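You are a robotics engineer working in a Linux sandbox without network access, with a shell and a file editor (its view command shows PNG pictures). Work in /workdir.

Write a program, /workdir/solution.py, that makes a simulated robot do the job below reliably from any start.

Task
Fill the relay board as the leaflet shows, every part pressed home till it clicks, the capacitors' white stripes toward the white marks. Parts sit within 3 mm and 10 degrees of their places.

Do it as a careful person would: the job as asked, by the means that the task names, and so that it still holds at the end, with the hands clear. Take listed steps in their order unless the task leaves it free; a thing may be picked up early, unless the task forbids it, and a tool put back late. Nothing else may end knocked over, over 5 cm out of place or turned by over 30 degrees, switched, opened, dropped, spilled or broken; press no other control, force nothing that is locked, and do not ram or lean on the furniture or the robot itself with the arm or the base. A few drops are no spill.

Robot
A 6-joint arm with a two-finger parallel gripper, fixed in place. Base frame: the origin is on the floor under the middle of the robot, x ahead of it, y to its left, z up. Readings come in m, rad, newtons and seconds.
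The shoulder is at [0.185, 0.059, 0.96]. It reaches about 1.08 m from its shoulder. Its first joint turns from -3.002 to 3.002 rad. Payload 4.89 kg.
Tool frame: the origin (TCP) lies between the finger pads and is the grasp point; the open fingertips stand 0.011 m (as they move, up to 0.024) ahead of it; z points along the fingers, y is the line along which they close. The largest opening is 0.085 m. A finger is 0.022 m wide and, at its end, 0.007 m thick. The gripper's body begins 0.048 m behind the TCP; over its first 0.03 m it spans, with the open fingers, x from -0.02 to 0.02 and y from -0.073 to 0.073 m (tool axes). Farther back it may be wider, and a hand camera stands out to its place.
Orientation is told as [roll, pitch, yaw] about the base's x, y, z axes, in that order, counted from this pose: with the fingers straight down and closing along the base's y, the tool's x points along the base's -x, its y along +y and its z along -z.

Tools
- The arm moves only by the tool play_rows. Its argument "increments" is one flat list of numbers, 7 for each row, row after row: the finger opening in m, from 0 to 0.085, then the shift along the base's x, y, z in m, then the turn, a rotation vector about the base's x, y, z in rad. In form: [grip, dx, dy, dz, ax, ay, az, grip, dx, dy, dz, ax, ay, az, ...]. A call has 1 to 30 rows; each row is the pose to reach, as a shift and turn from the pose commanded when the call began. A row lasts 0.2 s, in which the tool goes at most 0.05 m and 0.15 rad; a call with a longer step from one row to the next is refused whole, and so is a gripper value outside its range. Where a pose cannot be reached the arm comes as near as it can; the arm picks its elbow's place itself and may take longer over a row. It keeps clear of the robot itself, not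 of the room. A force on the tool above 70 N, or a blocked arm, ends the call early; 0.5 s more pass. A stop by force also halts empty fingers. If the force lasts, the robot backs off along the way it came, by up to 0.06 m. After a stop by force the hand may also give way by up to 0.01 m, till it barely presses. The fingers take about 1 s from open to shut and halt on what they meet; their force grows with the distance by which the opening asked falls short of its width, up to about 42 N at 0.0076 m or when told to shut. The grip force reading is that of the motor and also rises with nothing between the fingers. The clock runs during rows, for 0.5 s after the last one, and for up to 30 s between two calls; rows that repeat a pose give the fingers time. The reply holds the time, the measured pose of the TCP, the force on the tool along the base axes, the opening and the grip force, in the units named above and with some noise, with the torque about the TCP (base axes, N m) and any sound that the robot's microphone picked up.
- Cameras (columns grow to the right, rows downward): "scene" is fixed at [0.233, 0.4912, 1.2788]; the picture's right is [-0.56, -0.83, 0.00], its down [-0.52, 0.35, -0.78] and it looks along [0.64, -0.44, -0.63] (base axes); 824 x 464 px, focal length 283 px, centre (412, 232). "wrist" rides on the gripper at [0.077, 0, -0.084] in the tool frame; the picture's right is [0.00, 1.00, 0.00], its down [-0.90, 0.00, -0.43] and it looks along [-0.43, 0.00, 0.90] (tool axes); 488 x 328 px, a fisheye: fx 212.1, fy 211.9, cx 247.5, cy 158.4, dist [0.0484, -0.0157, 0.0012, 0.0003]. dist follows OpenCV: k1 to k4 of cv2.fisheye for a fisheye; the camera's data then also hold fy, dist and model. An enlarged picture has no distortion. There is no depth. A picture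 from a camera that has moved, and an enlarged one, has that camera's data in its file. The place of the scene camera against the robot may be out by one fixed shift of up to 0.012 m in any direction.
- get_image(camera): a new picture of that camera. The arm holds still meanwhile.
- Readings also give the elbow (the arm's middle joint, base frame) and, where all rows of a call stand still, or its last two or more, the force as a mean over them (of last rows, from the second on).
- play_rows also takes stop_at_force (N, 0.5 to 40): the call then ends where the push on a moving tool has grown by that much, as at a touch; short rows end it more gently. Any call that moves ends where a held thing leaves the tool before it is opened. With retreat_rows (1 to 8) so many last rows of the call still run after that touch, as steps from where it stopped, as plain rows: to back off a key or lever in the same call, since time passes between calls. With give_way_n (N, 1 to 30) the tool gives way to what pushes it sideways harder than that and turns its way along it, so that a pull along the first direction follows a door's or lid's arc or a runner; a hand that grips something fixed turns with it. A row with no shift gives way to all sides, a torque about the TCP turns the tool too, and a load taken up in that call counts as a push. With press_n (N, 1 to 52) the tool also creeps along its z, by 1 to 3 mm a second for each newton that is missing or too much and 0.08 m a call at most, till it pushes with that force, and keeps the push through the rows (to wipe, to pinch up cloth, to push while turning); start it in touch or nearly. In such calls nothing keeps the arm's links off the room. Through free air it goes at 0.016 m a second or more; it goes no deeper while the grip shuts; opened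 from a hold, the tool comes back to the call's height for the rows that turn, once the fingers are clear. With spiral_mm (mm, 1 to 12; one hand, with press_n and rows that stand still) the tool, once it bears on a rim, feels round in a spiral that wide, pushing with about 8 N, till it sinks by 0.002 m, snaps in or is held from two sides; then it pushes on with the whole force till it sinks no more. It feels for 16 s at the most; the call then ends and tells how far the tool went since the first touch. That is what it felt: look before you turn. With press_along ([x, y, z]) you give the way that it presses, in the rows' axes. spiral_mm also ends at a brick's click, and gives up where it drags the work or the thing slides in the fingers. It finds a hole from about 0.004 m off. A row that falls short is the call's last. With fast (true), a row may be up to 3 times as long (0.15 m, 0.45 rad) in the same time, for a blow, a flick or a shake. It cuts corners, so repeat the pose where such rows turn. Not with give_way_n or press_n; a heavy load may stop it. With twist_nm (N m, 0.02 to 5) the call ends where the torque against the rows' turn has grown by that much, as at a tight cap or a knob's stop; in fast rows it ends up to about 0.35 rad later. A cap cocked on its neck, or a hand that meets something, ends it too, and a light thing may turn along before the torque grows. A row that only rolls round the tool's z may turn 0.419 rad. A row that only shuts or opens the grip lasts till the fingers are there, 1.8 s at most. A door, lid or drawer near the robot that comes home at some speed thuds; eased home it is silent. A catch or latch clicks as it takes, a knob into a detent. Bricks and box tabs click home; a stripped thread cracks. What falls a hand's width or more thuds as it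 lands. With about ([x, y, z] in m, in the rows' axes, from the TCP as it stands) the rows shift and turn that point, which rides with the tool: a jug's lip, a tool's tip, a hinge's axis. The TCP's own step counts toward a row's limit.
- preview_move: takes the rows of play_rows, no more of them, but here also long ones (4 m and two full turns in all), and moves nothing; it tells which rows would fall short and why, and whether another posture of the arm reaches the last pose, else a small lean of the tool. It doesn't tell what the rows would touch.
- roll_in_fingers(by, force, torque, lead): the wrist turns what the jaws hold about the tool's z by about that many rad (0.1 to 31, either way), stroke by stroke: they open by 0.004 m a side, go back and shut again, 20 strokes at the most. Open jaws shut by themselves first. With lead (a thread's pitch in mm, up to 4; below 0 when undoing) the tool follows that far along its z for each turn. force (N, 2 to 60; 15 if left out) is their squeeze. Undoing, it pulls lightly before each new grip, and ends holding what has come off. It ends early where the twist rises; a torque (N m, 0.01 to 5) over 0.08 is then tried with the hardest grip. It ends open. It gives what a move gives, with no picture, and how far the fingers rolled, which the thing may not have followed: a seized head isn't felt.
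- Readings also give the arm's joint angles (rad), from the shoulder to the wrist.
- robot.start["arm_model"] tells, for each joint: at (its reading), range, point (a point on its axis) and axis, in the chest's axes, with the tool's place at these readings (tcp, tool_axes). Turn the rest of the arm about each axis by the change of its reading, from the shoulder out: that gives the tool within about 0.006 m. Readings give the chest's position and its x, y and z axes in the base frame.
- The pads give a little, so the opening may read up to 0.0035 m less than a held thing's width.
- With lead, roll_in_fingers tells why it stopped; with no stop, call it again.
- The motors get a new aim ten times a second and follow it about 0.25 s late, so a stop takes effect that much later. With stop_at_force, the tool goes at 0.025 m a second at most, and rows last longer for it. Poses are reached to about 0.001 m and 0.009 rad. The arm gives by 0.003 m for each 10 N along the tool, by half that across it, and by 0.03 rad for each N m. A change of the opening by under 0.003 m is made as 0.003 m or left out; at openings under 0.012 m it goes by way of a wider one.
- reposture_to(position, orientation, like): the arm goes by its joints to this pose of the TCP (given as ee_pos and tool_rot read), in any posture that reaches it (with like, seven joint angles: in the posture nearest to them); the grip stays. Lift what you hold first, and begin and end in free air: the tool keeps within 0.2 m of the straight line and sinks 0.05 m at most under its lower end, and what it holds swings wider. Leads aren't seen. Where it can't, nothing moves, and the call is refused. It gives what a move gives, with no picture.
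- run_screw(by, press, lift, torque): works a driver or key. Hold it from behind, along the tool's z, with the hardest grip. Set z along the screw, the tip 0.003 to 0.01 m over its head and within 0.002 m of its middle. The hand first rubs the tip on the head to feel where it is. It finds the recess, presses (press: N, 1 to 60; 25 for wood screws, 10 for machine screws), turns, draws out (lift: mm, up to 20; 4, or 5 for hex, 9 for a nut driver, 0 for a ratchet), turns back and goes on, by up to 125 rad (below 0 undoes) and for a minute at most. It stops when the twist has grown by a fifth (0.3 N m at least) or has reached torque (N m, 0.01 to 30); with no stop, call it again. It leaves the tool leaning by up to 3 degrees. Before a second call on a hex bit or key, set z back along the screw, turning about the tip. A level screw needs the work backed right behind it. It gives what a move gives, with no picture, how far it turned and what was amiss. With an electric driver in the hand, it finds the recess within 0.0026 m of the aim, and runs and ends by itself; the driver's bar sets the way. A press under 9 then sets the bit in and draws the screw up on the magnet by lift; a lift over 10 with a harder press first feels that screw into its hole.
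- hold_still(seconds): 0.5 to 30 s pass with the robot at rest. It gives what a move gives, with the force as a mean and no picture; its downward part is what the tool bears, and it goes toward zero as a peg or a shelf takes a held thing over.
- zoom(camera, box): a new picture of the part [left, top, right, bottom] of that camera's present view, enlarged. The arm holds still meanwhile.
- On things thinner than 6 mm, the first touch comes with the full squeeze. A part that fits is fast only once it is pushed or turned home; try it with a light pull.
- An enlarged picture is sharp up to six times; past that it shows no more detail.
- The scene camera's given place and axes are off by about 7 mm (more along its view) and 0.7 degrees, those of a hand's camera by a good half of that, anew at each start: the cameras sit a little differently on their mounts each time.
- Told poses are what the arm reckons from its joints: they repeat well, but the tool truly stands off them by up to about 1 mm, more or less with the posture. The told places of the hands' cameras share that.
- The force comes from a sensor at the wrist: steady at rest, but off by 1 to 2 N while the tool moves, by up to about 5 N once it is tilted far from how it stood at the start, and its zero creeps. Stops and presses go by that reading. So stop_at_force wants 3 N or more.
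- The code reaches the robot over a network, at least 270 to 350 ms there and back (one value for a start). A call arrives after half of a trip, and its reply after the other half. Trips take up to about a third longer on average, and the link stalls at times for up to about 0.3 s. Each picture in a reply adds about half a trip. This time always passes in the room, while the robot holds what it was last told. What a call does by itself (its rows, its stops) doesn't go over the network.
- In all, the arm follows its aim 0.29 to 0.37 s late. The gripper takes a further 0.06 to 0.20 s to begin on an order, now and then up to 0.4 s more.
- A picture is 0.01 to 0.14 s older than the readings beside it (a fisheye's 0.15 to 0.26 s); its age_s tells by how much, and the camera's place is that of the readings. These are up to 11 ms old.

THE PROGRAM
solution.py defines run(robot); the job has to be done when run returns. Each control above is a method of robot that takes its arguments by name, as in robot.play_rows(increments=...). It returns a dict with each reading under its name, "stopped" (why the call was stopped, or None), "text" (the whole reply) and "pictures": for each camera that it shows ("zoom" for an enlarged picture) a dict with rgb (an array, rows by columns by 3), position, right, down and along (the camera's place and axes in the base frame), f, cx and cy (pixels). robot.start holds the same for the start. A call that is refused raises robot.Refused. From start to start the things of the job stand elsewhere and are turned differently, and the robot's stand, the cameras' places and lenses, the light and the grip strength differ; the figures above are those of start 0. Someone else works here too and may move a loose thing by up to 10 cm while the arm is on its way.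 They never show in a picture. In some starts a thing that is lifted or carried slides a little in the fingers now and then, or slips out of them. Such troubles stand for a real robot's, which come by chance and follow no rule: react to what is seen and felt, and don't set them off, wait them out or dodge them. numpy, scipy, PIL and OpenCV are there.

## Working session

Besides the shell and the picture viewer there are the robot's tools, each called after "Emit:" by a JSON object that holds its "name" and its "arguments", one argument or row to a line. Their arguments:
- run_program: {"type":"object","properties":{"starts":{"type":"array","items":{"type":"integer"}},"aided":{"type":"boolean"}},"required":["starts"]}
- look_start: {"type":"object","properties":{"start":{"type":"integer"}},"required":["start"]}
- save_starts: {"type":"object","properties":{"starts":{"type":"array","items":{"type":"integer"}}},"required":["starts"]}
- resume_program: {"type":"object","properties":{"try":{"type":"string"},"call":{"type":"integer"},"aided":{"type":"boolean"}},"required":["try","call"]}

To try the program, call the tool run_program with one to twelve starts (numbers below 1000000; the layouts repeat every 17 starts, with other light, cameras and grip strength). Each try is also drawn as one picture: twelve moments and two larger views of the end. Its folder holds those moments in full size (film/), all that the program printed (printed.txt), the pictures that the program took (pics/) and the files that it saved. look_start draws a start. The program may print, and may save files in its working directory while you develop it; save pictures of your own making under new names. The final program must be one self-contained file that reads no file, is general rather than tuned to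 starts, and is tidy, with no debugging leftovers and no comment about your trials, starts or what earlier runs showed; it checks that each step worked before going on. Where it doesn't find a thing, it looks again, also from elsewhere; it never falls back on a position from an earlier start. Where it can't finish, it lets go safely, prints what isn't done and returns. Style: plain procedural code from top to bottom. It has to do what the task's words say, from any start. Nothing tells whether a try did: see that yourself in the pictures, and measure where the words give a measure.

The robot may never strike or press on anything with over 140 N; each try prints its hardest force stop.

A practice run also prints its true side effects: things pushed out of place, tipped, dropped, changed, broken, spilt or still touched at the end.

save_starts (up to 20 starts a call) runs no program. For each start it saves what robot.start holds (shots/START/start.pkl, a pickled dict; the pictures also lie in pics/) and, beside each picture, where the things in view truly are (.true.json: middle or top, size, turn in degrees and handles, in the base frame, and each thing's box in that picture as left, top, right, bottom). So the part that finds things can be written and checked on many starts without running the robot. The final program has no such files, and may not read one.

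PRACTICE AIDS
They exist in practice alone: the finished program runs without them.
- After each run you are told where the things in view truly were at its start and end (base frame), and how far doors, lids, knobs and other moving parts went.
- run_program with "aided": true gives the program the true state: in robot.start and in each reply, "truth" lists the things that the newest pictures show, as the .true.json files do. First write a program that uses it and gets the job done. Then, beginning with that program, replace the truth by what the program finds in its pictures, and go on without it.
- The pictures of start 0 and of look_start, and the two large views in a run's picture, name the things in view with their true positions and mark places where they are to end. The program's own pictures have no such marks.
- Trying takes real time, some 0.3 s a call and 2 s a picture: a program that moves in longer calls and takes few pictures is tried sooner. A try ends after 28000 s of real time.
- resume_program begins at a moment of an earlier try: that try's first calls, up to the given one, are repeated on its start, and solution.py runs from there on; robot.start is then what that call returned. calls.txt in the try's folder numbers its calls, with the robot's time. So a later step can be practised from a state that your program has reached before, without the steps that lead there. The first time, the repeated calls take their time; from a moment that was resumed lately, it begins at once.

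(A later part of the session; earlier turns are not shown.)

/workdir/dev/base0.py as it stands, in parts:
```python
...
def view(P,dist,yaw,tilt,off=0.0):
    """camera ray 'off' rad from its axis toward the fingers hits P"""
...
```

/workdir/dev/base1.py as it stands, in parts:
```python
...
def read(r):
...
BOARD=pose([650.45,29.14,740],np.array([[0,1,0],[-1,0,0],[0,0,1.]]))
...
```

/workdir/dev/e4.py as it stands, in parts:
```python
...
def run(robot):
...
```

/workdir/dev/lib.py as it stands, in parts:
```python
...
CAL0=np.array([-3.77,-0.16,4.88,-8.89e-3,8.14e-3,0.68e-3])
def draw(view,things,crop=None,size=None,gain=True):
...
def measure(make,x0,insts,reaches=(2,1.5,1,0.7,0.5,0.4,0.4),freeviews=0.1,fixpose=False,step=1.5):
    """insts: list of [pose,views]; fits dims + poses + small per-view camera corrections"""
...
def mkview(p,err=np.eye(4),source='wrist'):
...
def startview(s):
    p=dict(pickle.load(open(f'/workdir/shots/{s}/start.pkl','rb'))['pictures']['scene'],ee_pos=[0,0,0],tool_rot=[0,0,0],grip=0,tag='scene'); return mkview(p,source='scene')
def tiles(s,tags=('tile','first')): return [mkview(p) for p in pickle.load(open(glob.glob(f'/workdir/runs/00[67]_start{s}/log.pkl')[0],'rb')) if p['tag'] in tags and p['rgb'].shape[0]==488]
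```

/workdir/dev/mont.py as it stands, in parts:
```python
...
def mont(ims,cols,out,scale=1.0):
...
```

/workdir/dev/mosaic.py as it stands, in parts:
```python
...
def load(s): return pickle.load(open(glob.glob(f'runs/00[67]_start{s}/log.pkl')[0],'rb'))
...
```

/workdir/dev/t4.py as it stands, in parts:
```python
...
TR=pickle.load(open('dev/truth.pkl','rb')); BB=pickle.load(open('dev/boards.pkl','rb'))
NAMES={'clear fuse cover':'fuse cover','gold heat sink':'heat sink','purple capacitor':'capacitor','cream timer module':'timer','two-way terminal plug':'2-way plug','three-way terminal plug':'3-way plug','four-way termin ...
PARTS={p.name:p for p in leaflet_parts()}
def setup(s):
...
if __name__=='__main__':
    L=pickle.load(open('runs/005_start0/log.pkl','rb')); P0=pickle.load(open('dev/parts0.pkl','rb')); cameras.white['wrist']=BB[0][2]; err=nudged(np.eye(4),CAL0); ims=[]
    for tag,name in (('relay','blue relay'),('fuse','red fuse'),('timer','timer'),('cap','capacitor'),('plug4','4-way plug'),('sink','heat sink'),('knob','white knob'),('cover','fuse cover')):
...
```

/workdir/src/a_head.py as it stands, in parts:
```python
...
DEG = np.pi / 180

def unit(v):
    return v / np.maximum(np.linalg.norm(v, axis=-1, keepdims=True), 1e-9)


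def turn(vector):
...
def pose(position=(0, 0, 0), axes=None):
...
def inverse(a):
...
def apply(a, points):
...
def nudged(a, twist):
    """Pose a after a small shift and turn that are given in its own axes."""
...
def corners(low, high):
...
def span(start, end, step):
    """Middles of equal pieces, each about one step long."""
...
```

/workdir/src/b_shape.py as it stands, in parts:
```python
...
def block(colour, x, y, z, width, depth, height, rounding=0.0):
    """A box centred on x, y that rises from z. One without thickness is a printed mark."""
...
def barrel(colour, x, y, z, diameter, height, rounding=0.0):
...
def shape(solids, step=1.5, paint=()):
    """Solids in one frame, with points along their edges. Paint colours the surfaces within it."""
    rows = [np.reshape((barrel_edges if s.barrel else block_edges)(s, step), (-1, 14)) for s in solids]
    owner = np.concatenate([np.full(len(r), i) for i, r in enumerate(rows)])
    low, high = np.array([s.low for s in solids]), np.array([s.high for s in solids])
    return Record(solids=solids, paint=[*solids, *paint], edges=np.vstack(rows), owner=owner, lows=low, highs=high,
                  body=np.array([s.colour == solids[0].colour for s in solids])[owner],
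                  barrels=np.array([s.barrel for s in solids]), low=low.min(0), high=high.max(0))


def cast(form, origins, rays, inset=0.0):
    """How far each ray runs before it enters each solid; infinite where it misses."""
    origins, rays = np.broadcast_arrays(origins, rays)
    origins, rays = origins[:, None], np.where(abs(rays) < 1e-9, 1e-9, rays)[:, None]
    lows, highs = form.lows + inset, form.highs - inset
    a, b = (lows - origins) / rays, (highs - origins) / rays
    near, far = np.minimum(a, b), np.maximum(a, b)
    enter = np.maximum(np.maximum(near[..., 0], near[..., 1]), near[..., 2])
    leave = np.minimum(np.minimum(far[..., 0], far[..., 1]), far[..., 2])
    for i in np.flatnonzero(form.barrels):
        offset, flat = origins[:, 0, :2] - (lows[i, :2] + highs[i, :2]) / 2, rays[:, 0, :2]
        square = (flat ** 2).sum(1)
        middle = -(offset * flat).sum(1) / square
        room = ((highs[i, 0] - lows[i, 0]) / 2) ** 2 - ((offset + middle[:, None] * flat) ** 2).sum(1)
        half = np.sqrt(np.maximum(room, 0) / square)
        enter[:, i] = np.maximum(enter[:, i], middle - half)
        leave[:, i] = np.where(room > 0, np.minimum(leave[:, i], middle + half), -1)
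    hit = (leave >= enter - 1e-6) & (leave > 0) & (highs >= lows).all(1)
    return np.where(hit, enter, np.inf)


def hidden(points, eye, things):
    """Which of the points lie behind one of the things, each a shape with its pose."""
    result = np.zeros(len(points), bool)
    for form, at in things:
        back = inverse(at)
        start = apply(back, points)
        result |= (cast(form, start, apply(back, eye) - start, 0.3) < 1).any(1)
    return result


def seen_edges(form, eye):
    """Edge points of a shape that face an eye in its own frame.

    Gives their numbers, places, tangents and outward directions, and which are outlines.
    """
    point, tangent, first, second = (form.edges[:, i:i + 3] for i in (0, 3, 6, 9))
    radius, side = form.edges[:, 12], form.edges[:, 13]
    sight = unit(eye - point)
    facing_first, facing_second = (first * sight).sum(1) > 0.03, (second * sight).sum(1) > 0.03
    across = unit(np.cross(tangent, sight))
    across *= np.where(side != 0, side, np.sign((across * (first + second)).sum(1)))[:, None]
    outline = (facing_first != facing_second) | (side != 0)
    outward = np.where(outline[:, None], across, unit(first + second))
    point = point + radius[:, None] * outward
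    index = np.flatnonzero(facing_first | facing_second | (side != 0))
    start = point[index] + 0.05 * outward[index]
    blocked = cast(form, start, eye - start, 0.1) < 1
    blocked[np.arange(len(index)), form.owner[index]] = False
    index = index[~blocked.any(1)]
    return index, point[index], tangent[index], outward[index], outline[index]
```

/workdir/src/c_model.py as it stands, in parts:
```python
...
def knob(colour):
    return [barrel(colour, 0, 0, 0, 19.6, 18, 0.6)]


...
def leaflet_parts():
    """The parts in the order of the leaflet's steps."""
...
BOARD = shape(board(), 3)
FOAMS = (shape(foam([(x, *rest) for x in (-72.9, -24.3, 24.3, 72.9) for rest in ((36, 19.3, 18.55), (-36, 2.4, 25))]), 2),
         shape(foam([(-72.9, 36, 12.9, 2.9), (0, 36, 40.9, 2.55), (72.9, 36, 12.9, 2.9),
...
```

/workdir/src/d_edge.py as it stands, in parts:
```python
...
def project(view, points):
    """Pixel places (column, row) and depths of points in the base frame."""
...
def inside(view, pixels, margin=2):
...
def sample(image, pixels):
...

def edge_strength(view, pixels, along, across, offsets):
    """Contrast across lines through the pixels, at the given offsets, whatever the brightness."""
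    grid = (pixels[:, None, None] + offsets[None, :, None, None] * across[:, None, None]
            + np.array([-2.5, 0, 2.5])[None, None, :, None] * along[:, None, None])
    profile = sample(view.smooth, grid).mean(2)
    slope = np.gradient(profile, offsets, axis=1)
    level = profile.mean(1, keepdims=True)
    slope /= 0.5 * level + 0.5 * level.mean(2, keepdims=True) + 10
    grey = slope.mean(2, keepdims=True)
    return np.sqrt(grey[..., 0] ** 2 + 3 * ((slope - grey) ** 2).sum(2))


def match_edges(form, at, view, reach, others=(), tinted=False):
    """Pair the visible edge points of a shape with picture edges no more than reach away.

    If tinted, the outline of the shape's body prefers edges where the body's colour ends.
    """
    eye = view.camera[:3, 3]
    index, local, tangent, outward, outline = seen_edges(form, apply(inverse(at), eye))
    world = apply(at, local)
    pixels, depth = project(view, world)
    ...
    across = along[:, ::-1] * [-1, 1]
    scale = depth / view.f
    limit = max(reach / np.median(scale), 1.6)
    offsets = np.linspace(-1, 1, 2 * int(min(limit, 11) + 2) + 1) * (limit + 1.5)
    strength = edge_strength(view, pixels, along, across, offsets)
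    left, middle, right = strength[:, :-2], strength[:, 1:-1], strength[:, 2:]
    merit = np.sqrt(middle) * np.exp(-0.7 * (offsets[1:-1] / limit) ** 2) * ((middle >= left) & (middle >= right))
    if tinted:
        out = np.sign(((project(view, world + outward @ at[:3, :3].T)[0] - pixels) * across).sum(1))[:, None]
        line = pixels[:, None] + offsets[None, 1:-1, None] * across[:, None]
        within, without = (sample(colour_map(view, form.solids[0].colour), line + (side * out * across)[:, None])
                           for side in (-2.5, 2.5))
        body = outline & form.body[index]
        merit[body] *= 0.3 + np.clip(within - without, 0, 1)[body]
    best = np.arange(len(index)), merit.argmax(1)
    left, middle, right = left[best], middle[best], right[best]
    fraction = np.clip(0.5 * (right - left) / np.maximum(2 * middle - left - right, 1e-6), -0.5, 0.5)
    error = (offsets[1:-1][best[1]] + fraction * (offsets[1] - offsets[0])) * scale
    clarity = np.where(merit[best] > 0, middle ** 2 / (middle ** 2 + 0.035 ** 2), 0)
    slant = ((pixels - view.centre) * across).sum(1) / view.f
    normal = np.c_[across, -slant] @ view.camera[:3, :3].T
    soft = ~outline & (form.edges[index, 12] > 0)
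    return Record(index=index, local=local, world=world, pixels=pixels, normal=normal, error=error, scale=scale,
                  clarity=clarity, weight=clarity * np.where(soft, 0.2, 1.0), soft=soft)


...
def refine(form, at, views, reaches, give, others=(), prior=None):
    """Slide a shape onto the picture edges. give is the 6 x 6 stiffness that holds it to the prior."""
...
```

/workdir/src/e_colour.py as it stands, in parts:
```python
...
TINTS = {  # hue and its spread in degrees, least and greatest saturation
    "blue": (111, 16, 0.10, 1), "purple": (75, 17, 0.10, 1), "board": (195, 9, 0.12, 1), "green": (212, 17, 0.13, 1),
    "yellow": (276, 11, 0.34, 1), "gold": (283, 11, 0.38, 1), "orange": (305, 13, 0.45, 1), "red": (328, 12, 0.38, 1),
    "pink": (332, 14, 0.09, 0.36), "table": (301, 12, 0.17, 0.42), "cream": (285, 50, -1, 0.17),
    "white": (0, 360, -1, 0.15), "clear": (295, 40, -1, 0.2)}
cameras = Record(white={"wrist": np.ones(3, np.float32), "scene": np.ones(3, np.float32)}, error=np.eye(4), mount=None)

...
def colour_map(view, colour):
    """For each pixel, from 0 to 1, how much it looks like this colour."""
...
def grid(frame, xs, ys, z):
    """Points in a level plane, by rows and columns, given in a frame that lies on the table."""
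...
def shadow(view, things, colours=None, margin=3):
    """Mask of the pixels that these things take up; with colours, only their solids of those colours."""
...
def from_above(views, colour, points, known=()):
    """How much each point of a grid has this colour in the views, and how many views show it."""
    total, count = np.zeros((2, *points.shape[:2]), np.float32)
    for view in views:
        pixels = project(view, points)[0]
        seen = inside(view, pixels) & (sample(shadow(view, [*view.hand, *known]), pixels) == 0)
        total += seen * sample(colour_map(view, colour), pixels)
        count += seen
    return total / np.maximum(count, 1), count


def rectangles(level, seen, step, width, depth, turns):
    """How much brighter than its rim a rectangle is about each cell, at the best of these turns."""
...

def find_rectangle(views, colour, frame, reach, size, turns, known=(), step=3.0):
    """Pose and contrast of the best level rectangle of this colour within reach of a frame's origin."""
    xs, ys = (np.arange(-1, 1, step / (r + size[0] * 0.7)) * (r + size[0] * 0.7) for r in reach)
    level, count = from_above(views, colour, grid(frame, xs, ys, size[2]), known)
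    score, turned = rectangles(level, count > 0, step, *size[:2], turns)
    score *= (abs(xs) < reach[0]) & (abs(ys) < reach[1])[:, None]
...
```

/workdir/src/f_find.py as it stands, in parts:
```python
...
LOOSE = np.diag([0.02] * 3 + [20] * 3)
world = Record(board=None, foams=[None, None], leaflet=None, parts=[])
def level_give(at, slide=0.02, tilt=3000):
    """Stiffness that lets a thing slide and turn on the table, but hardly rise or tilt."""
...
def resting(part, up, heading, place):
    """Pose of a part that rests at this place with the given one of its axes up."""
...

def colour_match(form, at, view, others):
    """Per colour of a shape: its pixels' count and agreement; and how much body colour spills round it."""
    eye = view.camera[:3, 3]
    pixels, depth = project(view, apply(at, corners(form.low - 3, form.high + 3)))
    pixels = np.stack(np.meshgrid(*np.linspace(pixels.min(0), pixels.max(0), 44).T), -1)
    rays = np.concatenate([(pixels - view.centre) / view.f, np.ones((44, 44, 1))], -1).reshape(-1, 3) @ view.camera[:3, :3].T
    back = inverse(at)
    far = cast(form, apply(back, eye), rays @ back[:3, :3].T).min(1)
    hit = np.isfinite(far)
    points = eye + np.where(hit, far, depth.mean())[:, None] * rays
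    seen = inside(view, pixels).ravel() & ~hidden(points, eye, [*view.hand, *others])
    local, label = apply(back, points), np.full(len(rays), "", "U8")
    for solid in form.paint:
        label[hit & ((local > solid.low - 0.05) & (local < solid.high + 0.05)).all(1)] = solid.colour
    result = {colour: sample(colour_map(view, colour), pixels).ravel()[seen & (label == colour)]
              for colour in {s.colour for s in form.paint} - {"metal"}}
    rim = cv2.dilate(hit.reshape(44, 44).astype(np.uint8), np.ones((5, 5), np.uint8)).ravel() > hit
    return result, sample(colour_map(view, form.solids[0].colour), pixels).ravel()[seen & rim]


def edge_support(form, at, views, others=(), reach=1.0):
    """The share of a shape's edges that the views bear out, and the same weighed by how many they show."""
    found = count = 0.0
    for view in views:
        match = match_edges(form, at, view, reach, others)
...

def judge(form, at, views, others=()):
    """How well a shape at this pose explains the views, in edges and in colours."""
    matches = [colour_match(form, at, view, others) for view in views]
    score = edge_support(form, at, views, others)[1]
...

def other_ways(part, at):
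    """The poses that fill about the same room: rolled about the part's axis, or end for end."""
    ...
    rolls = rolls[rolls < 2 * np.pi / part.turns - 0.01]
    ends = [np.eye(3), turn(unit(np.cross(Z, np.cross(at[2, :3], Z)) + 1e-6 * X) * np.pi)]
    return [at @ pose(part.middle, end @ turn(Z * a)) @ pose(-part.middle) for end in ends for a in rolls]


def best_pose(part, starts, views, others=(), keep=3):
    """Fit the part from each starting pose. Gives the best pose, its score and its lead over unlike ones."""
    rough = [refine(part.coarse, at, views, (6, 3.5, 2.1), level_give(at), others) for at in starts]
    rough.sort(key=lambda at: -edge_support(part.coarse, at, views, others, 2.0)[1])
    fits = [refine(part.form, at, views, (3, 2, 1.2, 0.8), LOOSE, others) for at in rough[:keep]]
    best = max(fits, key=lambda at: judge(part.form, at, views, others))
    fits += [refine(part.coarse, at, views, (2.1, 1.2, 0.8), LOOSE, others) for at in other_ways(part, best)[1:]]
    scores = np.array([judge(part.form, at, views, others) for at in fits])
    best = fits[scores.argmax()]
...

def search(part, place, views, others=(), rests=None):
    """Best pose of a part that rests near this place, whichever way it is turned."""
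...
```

```bash
cd /workdir; cat > dev/t5.py <<'E'
from t4 import *
L=pickle.load(open('runs/005_start0/log.pkl','rb')); err=nudged(np.eye(4),CAL0); cameras.white['wrist']=BB[0][2]
V=[mkview(p,err) for p in L if p['tag']=='knob']
mk=lambda D,h,d:[barrel('white',0,0,0,D,h,.3),barrel('white',0,0,h,d,0)]
form=shape(mk(20,18,15)[:1])
best=max((refine(form,pose([x,y,740]),V,(2,1.5,1),level_give(np.eye(4),tilt=3e4)) for x in range(508,524,3) for y in range(-342,-322,3)),key=lambda a:edge_support(form,a,V)[0])
I=[[best,V]]; x,form=measure(mk,dict(D=20,h=18,d=15),I,freeviews=.2); print(I[0][0][:3,3],I[0][0][2,:3])
mont([draw(v,[(form,I[0][0])],crop=(apply(I[0][0],[0,0,9]),18),size=300) for v in V],5,'v/a.png')
import cProfile,pstats
V=[mkview(p,err) for p in L if p['tag']=='relay'][1:3]
cProfile.run("search(PARTS['blue relay'],np.array([716,490,740.]),V)",'/tmp/p'); pstats.Stats('/tmp/p').sort_stats('tottime').print_stats(9)
E
python dev/t5.py | cut -c1-140 | grep -v '^$'
```

```text
D=20.88 h=17.08 d=14.53 | med 0.122
[ 511.96 -334.74  740.42] [0. 0. 1.]
Fri Dec 25 10:27:02 2026    /tmp/p
         268985 function calls (267783 primitive calls) in 3.100 seconds
   Ordered by: internal time
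   List reduced from 216 to 9 due to restriction <9>
   ncalls  tottime  percall  cumtime  percall filename:lineno(function)
    10087    0.471    0.000    0.471    0.000 {method 'reduce' of 'numpy.ufunc' objects}
      962    0.317    0.000    0.317    0.000 {remap}
      824    0.298    0.000    0.350    0.000 /workdir/src/b_shape.py:60(cast)
      386    0.262    0.001    1.230    0.003 /workdir/src/d_edge.py:20(edge_strength)
      386    0.249    0.001    2.594    0.007 /workdir/src/d_edge.py:32(match_edges)
      386    0.117    0.000    0.436    0.001 /workdir/src/b_shape.py:91(seen_edges)
```

```bash
cd /workdir; python - <<'E'
s=open('/workdir/src/d_edge.py').read()
a=s.index('def edge_strength'); b=s.index('def match_edges')
s=s[:a]+'''def edge_strength(view, pixels, along, across, offsets):
    """Contrast across lines through the pixels, at the given offsets, whatever the brightness."""
    line = (pixels + offsets[:, None, None] * across).astype(np.float32)
    step = (2.5 * along).astype(np.float32)
    profile = sum(sample(view.smooth, line + k * step) for k in (-1, 0, 1))
    level = profile.mean(0)
    slope = np.gradient(profile, axis=0) / (level + level.mean(1, keepdims=True) + 60)
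    grey = (slope[..., 0] + slope[..., 1] + slope[..., 2]) ** 2 / 9
    power = 3 * (slope[..., 0] ** 2 + slope[..., 1] ** 2 + slope[..., 2] ** 2) - 8 * grey
    return np.sqrt(np.maximum(power, 0)).T * 2 / (offsets[1] - offsets[0])


'''+s[b:]
open('/workdir/src/d_edge.py','w').write(s)
s=open('/workdir/src/b_shape.py').read()
a=s.index('def cast'); b=s.index('def seen_edges')
s=s[:a]+'''def cast(form, origins, rays, inset=0.0):
    """For each solid and ray, how far the ray runs before it enters; infinite where it misses."""
    origins, rays = (np.ascontiguousarray(a.T, np.float32) for a in np.broadcast_arrays(origins, rays + 1e-9))
    lows, highs = (a.astype(np.float32)[..., None] for a in (form.lows + inset, form.highs - inset))
    a, b = (lows - origins) / rays, (highs - origins) / rays
    enter, leave = np.minimum(a, b).max(1), np.maximum(a, b).min(1)
    for i in np.flatnonzero(form.barrels):
        offset, flat = origins[:2] - (lows[i, :2] + highs[i, :2]) / 2, rays[:2]
        square = (flat ** 2).sum(0)
        middle = -(offset * flat).sum(0) / square
        room = ((highs[i, 0] - lows[i, 0]) / 2) ** 2 - ((offset + middle * flat) ** 2).sum(0)
        half = np.sqrt(np.maximum(room, 0) / square)
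        enter[i] = np.maximum(enter[i], middle - half)
        leave[i] = np.where(room > 0, np.minimum(leave[i], middle + half), -1)
    return np.where((leave >= enter - 1e-6) & (leave > 0) & (highs >= lows).all(1), enter, np.inf)


def hidden(points, eye, things):
    """Which of the points lie behind one of the things, each a shape with its pose."""
    result = np.zeros(len(points), bool)
    if not things or not len(points):
        return result
    middle = points.mean(0)
    sight, size = unit(eye - middle), np.linalg.norm(np.ptp(points, axis=0)) / 2
    for form, at in things:
        offset = apply(at, form.middle) - middle
        if np.linalg.norm(offset - max(offset @ sight, 0) * sight) < size + form.radius:
            back = inverse(at)
            start = apply(back, points)
            result |= cast(form, start, apply(back, eye) - start, 0.3).min(0) < 1
    return result


'''+s[b:]
s=s.replace('''    blocked[np.arange(len(index)), form.owner[index]] = False
    index = index[~blocked.any(1)]''','''    blocked[form.owner[index], np.arange(len(index))] = False
    index = index[~blocked.any(0)]''')
a=s.index('    return Record(solids=solids'); b=s.index('def cast')
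s=s[:a]+'''    size = high.max(0) - low.min(0)
    return Record(solids=solids, paint=[*solids, *paint], edges=np.vstack(rows), owner=owner, lows=low, highs=high,
                  low=low.min(0), high=high.max(0), middle=low.min(0) + size / 2, radius=np.linalg.norm(size) / 2,
                  body=np.array([s.colour == solids[0].colour for s in solids])[owner],
                  barrels=np.array([s.barrel for s in solids]))


'''+s[b:]
open('/workdir/src/b_shape.py','w').write(s)
s=open('/workdir/src/a_head.py').read()
s=s.replace('''    return v / np.maximum(np.linalg.norm(v, axis=-1, keepdims=True), 1e-9)
''','''    return v / np.sqrt(dot(v, v) + 1e-18)[..., None]
''').replace('''def unit(v):''','''def dot(a, b):
    return np.einsum("...i,...i", a, b)


def unit(v):''')
open('/workdir/src/a_head.py','w').write(s)
import re
for f in ('b_shape','d_edge'):
    s=open(f'/workdir/src/{f}.py').read()
    s=s.replace('(first * sight).sum(1)','dot(first, sight)').replace('(second * sight).sum(1)','dot(second, sight)').replace('(across * (first + second)).sum(1)','dot(across, first + second)')
    s=s.replace('((pixels - view.centre) * across).sum(1)','dot(pixels - view.centre, across)').replace('((project(view, world + outward @ at[:3, :3].T)[0] - pixels) * across).sum(1)','dot(project(view, world + outward @ at[:3, :3].T)[0] - pixels, across)')
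    open(f'/workdir/src/{f}.py','w').write(s)
s=open('/workdir/src/f_find.py').read()
s=s.replace('rays @ back[:3, :3].T).min(1)','rays @ back[:3, :3].T).min(0)')
s=s.replace('''    result = {colour: sample(colour_map(view, colour), pixels).ravel()[seen & (label == colour)]
              for colour in {s.colour for s in form.paint} - {"metal"}}
''','''    body = sample(colour_map(view, form.solids[0].colour), pixels).ravel()
    result = {colour: (1 - body if colour == "white" != form.solids[0].colour
                       else sample(colour_map(view, colour), pixels).ravel())[seen & (label == colour)]
              for colour in {s.colour for s in form.paint} - {"metal"}}
''').replace('''    return result, sample(colour_map(view, form.solids[0].colour), pixels).ravel()[seen & rim]''','''    return result, body[seen & rim]''')
s=s.replace('''    ends = [np.eye(3), turn(unit(np.cross(Z, np.cross(at[2, :3], Z)) + 1e-6 * X) * np.pi)]
''','''    ends = [np.eye(3)] + [turn(unit(at[2, :3] * (X + Y)) * np.pi)] * int(abs(at[2, 2]) < 0.7)
''')
open('/workdir/src/f_find.py','w').write(s)
s=open('/workdir/src/c_model.py').read()
s=s.replace('19.6, 18, 0.6','20.8, 17.5, 0.4')
open('/workdir/src/c_model.py','w').write(s)
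import pickle,numpy as np
P=pickle.load(open('/workdir/dev/parts0.pkl','rb')); a=np.eye(4); a[:3,3]=[511.96,-334.74,740.2]; P['knob']=({},a); pickle.dump(P,open('/workdir/dev/parts0.pkl','wb'))
E
python dev/t4.py | awk 'NR%2==1'
```

```text
blue relay   (1, 2) [-0.03 -0.22  0.21 -0.16  0.08  0.08] score 0.89 lead 0.20 sup 0.77 1.9s
blue relay   (0, 1) [ 0.69  0.12 -0.15  0.07 -0.25  1.01] score 0.76 lead 0.10 sup 0.69 1.8s
red fuse     (1, 2) [-0.31  0.06  0.03 -0.1   0.98  0.2 ] score 1.12 lead 0.47 sup 0.82 0.9s
red fuse     (0, 1) [-0.38  0.05  0.21 -0.07  3.32  0.24] score 0.96 lead 0.60 sup 0.86 0.9s
timer        (1, 2) [-0.02 -0.36  0.15 -0.41 -0.1  -0.01] score 0.64 lead 0.13 sup 0.69 1.9s
timer        (0, 1) [ 0.   -0.38  0.08 -0.42 -0.16  0.12] score 0.71 lead 0.13 sup 0.72 1.7s
capacitor    (1, 2) [ 0.05 -0.   -0.07  0.02 -0.28  0.06] score 0.88 lead 0.00 sup 0.78 3.6s
capacitor    (0, 1) [-0.09  0.08 -0.04  0.02 -0.04 -0.01] score 0.94 lead 0.12 sup 0.82 3.5s
4-way plug   (1, 2) [-0.09  0.03 -0.05 -0.13 -0.04 -0.03] score 0.93 lead 0.29 sup 0.74 1.2s
4-way plug   (0, 1) [ 0.08  0.1  -0.09 -0.31  0.05  0.1 ] score 0.93 lead 0.25 sup 0.75 1.1s
heat sink    (1, 2) [ 0.56 -0.13  0.21  0.1  -0.1  -0.07] score 0.69 lead 0.02 sup 0.68 1.9s
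heat sink    (0, 1) [ 0.3  -0.09  0.04  0.09 -0.13  0.07] score 0.43 lead 0.03 sup 0.67 1.4s
white knob   (1, 2) [-0.    0.08 -0.26 -0.11  0.08 16.27] score 0.78 lead 9.78 sup 0.72 0.2s
white knob   (0, 1) [ 0.13  0.26 -0.3   0.89 -0.53  4.31] score 0.74 lead 9.74 sup 0.66 0.2s
fuse cover   (1, 2) [ 0.09  0.03  0.64  0.33 -0.04 -0.15] score 0.55 lead 1.06 sup 0.58 0.5s
fuse cover   (0, 1) [-0.25 -0.07  0.73  0.21  0.05 -0.44] score 0.46 lead 0.91 sup 0.54 0.4s
```

```bash
cd /workdir; python - <<'E'
s=open('/workdir/src/e_colour.py').read()
a=s.index('def find_rectangle(')
s=s[:a]+'''def find_rectangles(views, colour, frame, reach, size, turns, known=(), step=3.0, most=1):
    """Poses and contrasts of the best level rectangles of this colour within reach of a frame's origin."""
    xs, ys = (np.arange(-r - size[0] * 0.7, r + size[0] * 0.7, step) for r in reach)
    level, count = from_above(views, colour, grid(frame, xs, ys, size[2]), known)
    score, turned = rectangles(level, count > 0, step, *size[:2], turns)
    score *= (abs(xs) < reach[0]) & (abs(ys) < reach[1])[:, None]
    found = []
    for _ in range(most):
        row, column = np.unravel_index(score.argmax(), score.shape)
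        found.append((frame @ pose([xs[column], ys[row], 0], turn(Z * turned[row, column])), score.max()))
        score[np.hypot(xs - xs[column], ys[:, None] - ys[row]) < 0.75 * size[1]] = -1
    return found


'''
s=s.replace('''        seen = inside(view, pixels) & (sample(shadow(view, [*view.hand, *known]), pixels) == 0)
''','''        masked = shadow(view, view.hand) | shadow(view, known, LIKE.get(colour, [colour]) + ["paper"], 1)
        seen = inside(view, pixels) & (sample(masked, pixels) == 0)
''').replace('''cameras = Record''','''PALE = ["metal", "grey", "black", "board", "pink", "cream", "white", "clear"]
LIKE = {"green": ["green", "board"], "red": ["red", "pink"], "yellow": ["yellow", "gold"], "gold": ["yellow", "gold"],
        "cream": PALE, "white": PALE, "clear": PALE + list(TINTS)}
cameras = Record''')
open('/workdir/src/e_colour.py','w').write(s)

s=open('/workdir/src/f_find.py').read()
a=s.index('def colour_match'); b=s.index('def edge_support')
s=s[:a]+'''def colour_match(form, at, view, others):
    """How well each pixel on a shape has its colour, and how much of the body's colour lies round it."""
    eye = view.camera[:3, 3]
    pixels, depth = project(view, apply(at, corners(form.low - 3, form.high + 3)))
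    pixels = np.stack(np.meshgrid(*np.linspace(pixels.min(0), pixels.max(0), 48).T), -1)
    rays = np.c_[(pixels.reshape(-1, 2) - view.centre) / view.f, np.ones(48 * 48)] @ view.camera[:3, :3].T
    back = inverse(at)
    far = cast(form, apply(back, eye), rays @ back[:3, :3].T).min(0)
    hit = np.isfinite(far)
    points = eye + np.where(hit, far, depth.mean())[:, None] * rays
    seen = inside(view, pixels).ravel() & ~hidden(points, eye, [*view.hand, *others])
    local, body = apply(back, points), sample(colour_map(view, form.solids[0].colour), pixels).ravel()
    agreement = body.copy()
    for solid in form.paint:
        if solid.colour != form.solids[0].colour:
            within = ((local > solid.low - 0.05) & (local < solid.high + 0.05)).all(1)
            mark = sample(colour_map(view, "red"), pixels).ravel() if solid.colour == "red" else 1 - body
            agreement[within] = mark[within]
    rim = cv2.dilate(hit.reshape(48, 48).astype(np.uint8), np.ones((5, 5), np.uint8)).ravel() > hit
    return agreement[seen & hit], body[seen & rim]


'''+s[b:]
a=s.index('    matches = [colour_match'); b=s.index('def other_ways')
s=s[:a]+'''    on, around = (np.concatenate(m) for m in zip(*(colour_match(form, at, view, others) for view in views)))
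    return edge_support(form, at, views, others)[1] + on.sum() / (len(on) + 5) - around.sum() / (len(around) + 5)


'''+s[b:]
s=s.replace('''def best_pose(part, starts, views, others=(), keep=3):
    """Fit the part from each starting pose. Gives the best pose, its score and its lead over unlike ones."""
''','''def best_fit(part, starts, views, others=(), keep=3):
    """Fit the part from each starting pose. Gives the best score and its pose."""
''').replace('''    best = max(fits, key=lambda at: judge(part.form, at, views, others))
    fits += [refine(part.coarse, at, views, (2.1, 1.2, 0.8), LOOSE, others) for at in other_ways(part, best)[1:]]
''','''    return max(((judge(part.form, at, views, others), at) for at in fits), key=lambda fit: fit[0])


def best_way(part, at, views, others=()):
    """Settle which way round a part lies. Gives its pose, its score and its lead over the other ways."""
    fits = [refine(part.coarse, way, views, (2.1, 1.2, 0.8), LOOSE, others) for way in other_ways(part, at)]
''')
a=s.index('def search(')
s=s[:a]+'''def lying_near(part, place, rests, step):
    """Poses in which a part may rest at a place."""
    return [resting(part, up, heading, place) for up in rests
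            for heading in span(0, 2 * np.pi / (part.turns if abs(up[2]) > 0.9 else 1), step)]


def views_of(point, views, others, most=3):
    """The sharpest of the views that show this point."""
    good = [v for v in views if inside(v, project(v, point)[0], 12)
            and not hidden(point + 8 * np.eye(3), v.camera[:3, 3], [*v.hand, *others]).any()]
    return sorted(good, key=lambda v: np.linalg.norm(v.camera[:3, 3] - point) / v.f)[:most]


def fixtures():
    found = [(BOARD, world.board), (LEAFLET, world.leaflet), *zip(FOAMS, world.foams)]
    return [(form, at) for form, at in found if at is not None]


def things(but=None):
    return fixtures() + [(p.coarse, p.at) for p in world.parts if p.at is not None and p is not but]


def find_parts(parts, views):
    """Give each of these parts the place in the views that suits it best, if there is one."""
    area = world.board @ pose([0, 125, 0])
    for group in ([p for p in parts if p.colour not in PALE], *([p for p in parts if p.colour == c] for c in PALE)):
        known, fits = things(), []
        for part in {p.name: p for p in group}.values():
            size = np.sort(part.high - part.low)[::-1]
            turns = span(0, np.pi, 15 * DEG) if size[0] > 60 else [0]
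            footprint = (*(size[:2] if size[0] > 60 else [np.sqrt(size[0] * size[1])] * 2), 0.7 * size[2])
            for spot, contrast in find_rectangles(views, part.colour, area, (560, 325), footprint, turns, known, most=5):
                seen = views_of(apply(spot, Z * footprint[2]), views, known)
                if contrast > 0.15 and seen:
                    starts = lying_near(part, spot[:3, 3], part.rests[:2], 36 * DEG)
                    score, at = best_fit(part, starts, seen[:2], known, 2)
                    fits.append((score, part.name, at))
        for score, name, at in sorted(fits, key=lambda fit: -fit[0]):
            part = next((p for p in group if p.name == name and p.at is None), None)
            if part and score > 0.3 and all(np.linalg.norm(apply(at, part.middle) - apply(p.at, p.middle)) > 14
                                            for p in world.parts if p.at is not None):
                part.at, part.score = at, score


'''
open('/workdir/src/f_find.py','w').write(s)
E
cat > dev/t6.py <<'E'
from t4 import *
mk=lambda w,L,tilt,y:[block('paper',0,0,0,w,.5,L)]
ims=[]
for s in (0,3,7):
    b,V=setup(s); V=tiles(s,('tile','first','leaflet'))+[mkview(p) for p in pickle.load(open(glob.glob(f'/workdir/runs/00[67]_start{s}/log.pkl')[0],'rb')) if p['tag']=='leaflet']
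    for v in V: v.camera=v.told@BB[s][1]
    V=V[-3:]+V[1:4]
    form=shape([block('paper',0,0,0,425,1,290)],6)
    best=max((refine(form,b@pose([0,190,0],turn(-X*t*DEG)),V,(8,5,3,2),LOOSE) for t in (15,20,25,30)),key=lambda a:edge_support(form,a,V,reach=2)[0]) if 0 else None
    TINTS['paper']=TINTS['white']
    best=max((refine(form,b@pose([0,190,0],turn(-X*t*DEG)),V,(12,8,5,3,2),LOOSE) for t in (15,20,25,30)),key=lambda a:edge_support(form,a,V,reach=2)[0])
    I=[[best,V]]; x,form=measure(lambda w,L:[block('paper',0,0,0,w,1,L)],dict(w=425,L=290),I,reaches=(14,10,6,4,2,1.5),step=6)
    r=inverse(b)@I[0][0]; print(r[:3,3],np.degrees(Rotation.from_matrix(r[:3,:3]).as_rotvec()))
    ims+=[draw(V[2],[(form,I[0][0])])]
sv=startview(3); ims.append(sv.rgb[:,180:668])
mont(ims,4,'v/a.png',.8)
E
python dev/t6.py
```

```text
w=420.82 L=300.59 | med 0.088
[ -0.59 186.7    3.97] [-29.71   0.2   -0.07]
w=419.95 L=293.96 | med 0.086
[ 12.46 177.48  13.5 ] [-29.67   0.18  -0.9 ]
w=432.52 L=301.99 | med 0.14
[  5.09 186.34   2.91] [-29.66   0.    -0.  ]
```

View /workdir/v/a.png

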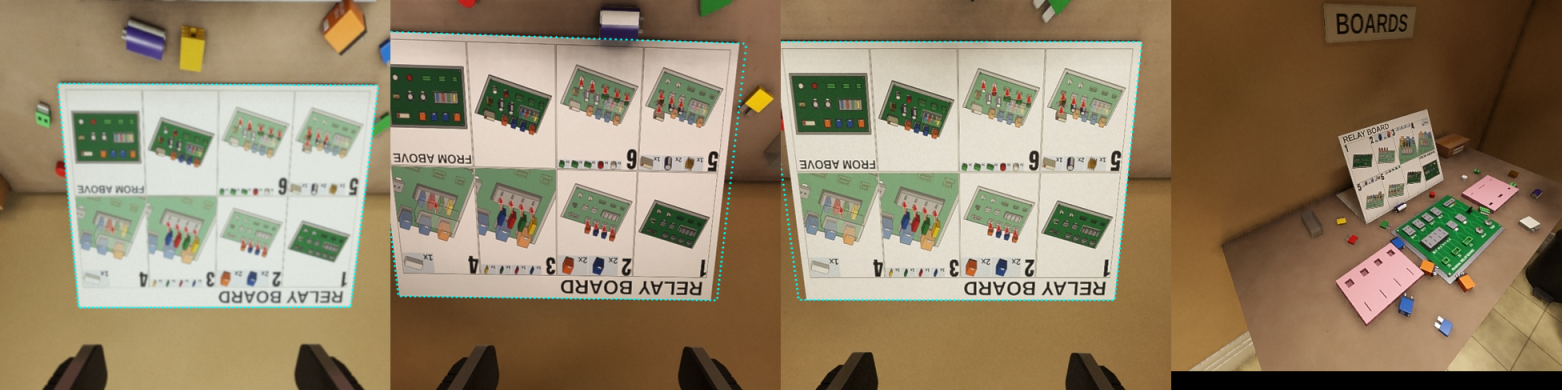

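```bash
cd /workdir; python - <<'E'
s=open('/workdir/src/c_model.py').read()
s=s.replace('''FOAMS = (''','''LEAFLET = shape([block("paper", 0, 0, 0, 421, 1, 302)], 6)
FOAMS = (''')
open('/workdir/src/c_model.py','w').write(s)
s=open('/workdir/src/e_colour.py').read()
s=s.replace('''"white": (0, 360, -1, 0.15),''','''"white": (0, 360, -1, 0.15), "paper": (0, 360, -1, 0.16),''')
s=s.replace('''LIKE.get(colour, [colour]) + ["paper"], 1)''','''LIKE.get(colour, []) + ["paper"], 1)''')
s=s.replace('''LIKE = {"green": ["green", "board"], "red": ["red", "pink"], "yellow": ["yellow", "gold"], "gold": ["yellow", "gold"],
        "cream": PALE, "white": PALE, "clear": PALE + list(TINTS)}''','''LIKE = {"green": ["board"], "red": ["pink"], "yellow": ["gold"], "gold": ["yellow"],
        "cream": PALE, "white": PALE, "paper": PALE, "clear": PALE + list(TINTS)}''').replace('LIKE.get(colour, []) + ["paper"]','[colour, "paper", *LIKE.get(colour, [])]')
open('/workdir/src/e_colour.py','w').write(s)
s=open('/workdir/src/f_find.py').read()
s=s.replace('''def find_parts(''','''def find_leaflet(views):
    turns = np.arange(-30, 31, 3) * DEG
    spot, _ = find_rectangles(views, "paper", world.board @ pose([0, 240, 0]), (120, 100), (421, 70, 20), turns,
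                              [(BOARD, world.board)], 5)[0]
    fits = [spot @ pose([x, -35, 0], turn(-29.7 * DEG * X)) for x in (-12, 0, 12)]
    fits = [refine(LEAFLET, at, views, (14, 9, 5, 3, 2), level_give(at)) for at in fits]
    world.leaflet = max(fits, key=lambda at: edge_support(LEAFLET, at, views, reach=3)[1])


def find_foam(side, views):
    """Find the left (0) or the right (1) foam block."""
    near, form = world.board @ pose([560 * side - 280, 0, 0]), FOAMS[side]
    spot, _ = find_rectangles(views, "pink", near, (150, 150), (196, 124, 18), np.arange(-40, 41, 4) * DEG, step=4)[0]
    world.foams[side] = refine(form, spot, views, (7, 4, 2.5, 1.5, 1), level_give(spot))


def find_parts(''')
open('/workdir/src/f_find.py','w').write(s)
E
cat > dev/t7.py <<'E'
from t4 import *
out={}
for s in map(int,sys.argv[1:]):
    t0=time.time(); b,V=setup(s); world.board=b; world.leaflet=None; world.foams=[None,None]; world.parts=leaflet_parts()
    find_leaflet(V); find_foam(0,V); find_foam(1,V); t1=time.time(); find_parts(world.parts,V)
    r=inverse(b)@world.leaflet; msg=[]
    T=[(NAMES.get(t['name'],t['name']),np.array(t['centre'])*1e3,t) for t in TR[s]]
    for p in world.parts:
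        if p.at is None: msg.append(f'MISSING {p.name}'); continue
        c=apply(p.at,p.form.middle); d=[np.linalg.norm(c-q) for n,q,t in T if n==p.name]
        if not d: msg.append(f'({p.name} {p.score:.2f})')
        elif min(d)>6 or p.score<.6: msg.append(f'{p.name} off {min(d):.0f} sc {p.score:.2f}')
    print(s,r[:2,3].round(),f'{t1-t0:.0f}s {time.time()-t1:.0f}s','; '.join(msg),flush=True)
    pickle.dump((world.board,world.leaflet,world.foams,[p.at for p in world.parts]),open(f'dev/world{s}.pkl','wb'))
E
export OMP_NUM_THREADS=1 OPENBLAS_NUM_THREADS=1; python dev/t7.py 0 1 2 3 4 5 6 7 8 > /tmp/a.txt 2>&1 & python dev/t7.py 9 10 11 12 13 14 15 16 > /tmp/b.txt 2>&1; wait; cat /tmp/a.txt /tmp/b.txt
```

```text
0 [  0. 188.] 5s 33s orange relay off 8 sc 0.63; orange relay off 586 sc 0.44; green fuse off 12 sc 0.93; fuse cover off 2 sc 0.51; capacitor off 7 sc 1.12; (red knob 1.69); (white knob 1.40); 4-way plug off 8 sc 0.89
1 [ 20. 177.] 5s 28s blue relay off 6 sc 1.12; yellow fuse off 7 sc 1.21; green fuse off 6 sc 1.15; MISSING red fuse; blue fuse off 6 sc 1.57; capacitor off 7 sc 1.00; (white knob 1.33)
2 [ 43. 183.] 5s 31s (red knob 1.75); (white knob 0.74)
3 [ 17. 180.] 5s 30s MISSING orange relay; fuse cover off 2 sc 0.39; capacitor off 21 sc 1.41; capacitor off 14 sc 0.32; (red knob 1.49); (white knob 1.10)
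4 [  0. 189.] 5s 27s orange relay off 511 sc 0.97; red fuse off 10 sc 1.48; fuse cover off 8 sc 0.91; MISSING heat sink; capacitor off 7 sc 0.90; (red knob 1.26); (white knob 1.07)
5 [  0. 189.] 5s 31s blue relay off 9 sc 0.71; orange relay off 17 sc 0.79; yellow fuse off 8 sc 1.33; fuse cover off 3 sc 0.57; heat sink off 535 sc 0.76; timer off 8 sc 1.21; (red knob 1.69); (white knob 0.87); 4-way plug off 11 sc 0.73
6 [ -0. 189.] 5s 31s MISSING orange relay; capacitor off 23 sc 1.11; timer off 7 sc 0.60
7 [ -0. 188.] 5s 32s orange relay off 14 sc 0.79; orange relay off 12 sc 0.71; MISSING red fuse; MISSING fuse cover; timer off 9 sc 0.60; (red knob 1.26); (white knob 1.11)
8 [  0. 189.] 4s 22s capacitor off 22 sc 1.19; (red knob 1.72); (white knob 1.40)
9 [ -0. 189.] 5s 35s blue relay off 14 sc 0.83; fuse cover off 6 sc 0.82; capacitor off 9 sc 0.50; timer off 7 sc 0.63; (red knob 1.52); (white knob 0.68); 2-way plug off 6 sc 0.58
10 [ 22. 178.] 5s 28s heat sink off 3 sc 0.57; capacitor off 7 sc 0.65; (red knob 1.64); (white knob 1.08)
11 [ -0. 189.] 4s 27s green fuse off 13 sc 0.61; MISSING red fuse; capacitor off 10 sc 0.69; (red knob 1.51); (white knob 0.90)
12 [  1. 190.] 5s 31s orange relay off 16 sc 0.72; red fuse off 6 sc 1.54; heat sink off 5 sc 0.55; capacitor off 10 sc 1.08; capacitor off 11 sc 0.87; (red knob 1.33); (white knob 1.03); 3-way plug off 6 sc 1.10
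13 [ -0. 189.] 5s 30s orange relay off 9 sc 0.67; capacitor off 6 sc 1.35; capacitor off 7 sc 0.87; timer off 7 sc 0.51; (red knob 1.41); (white knob 0.99)
14 [  0. 189.] 5s 31s fuse cover off 24 sc 0.34; timer off 457 sc 0.55; (red knob 1.54); (white knob 0.78)
15 [ -0. 189.] 5s 31s orange relay off 12 sc 0.78; green fuse off 14 sc 0.81; heat sink off 2 sc 0.49; (red knob 1.54); (white knob 0.97)
16 [  0. 189.] 5s 30s red fuse off 17 sc 0.78; blue fuse off 7 sc 0.85; timer off 12 sc 0.74; (red knob 1.67); (white knob 1.02)
```

```bash
cd /workdir; cat > dev/t8.py <<'E'
from t4 import *
ims=[]
for s,name in [(0,'orange relay'),(3,'orange relay'),(3,'capacitor'),(4,'heat sink'),(6,'orange relay'),(7,'fuse cover'),(14,'timer'),(8,'capacitor'),(7,'orange relay'),(16,'red fuse'),(15,'green fuse')]:
    b,V=setup(s); world.board,world.leaflet,world.foams,ats=pickle.load(open(f'dev/world{s}.pkl','rb')); world.parts=leaflet_parts()
    for p,a in zip(world.parts,ats): p.at=a
    T=[np.array(t['centre'])*1e3 for t in TR[s] if NAMES.get(t['name'],t['name'])==name]
    c=max(T,key=lambda q:min([np.linalg.norm(q-apply(p.at,p.form.middle)) for p in world.parts if p.name==name and p.at is not None]+[999]))
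    W=views_of(c,V,fixtures()); n=len(W); W=(W+[v for v in V if inside(v,project(v,c)[0],3)]*2)[:2]
    for v in W:
        im=draw(v,[(p.coarse,p.at) for p in world.parts if p.at is not None],crop=(c,50),size=200); cv2.putText(im,f'{s} n={n}',(2,14),0,.5,(255,255,255)); ims.append(im)
mont(ims,8,'v/a.png')
E
python dev/t8.py
```

```text
(no output)
```

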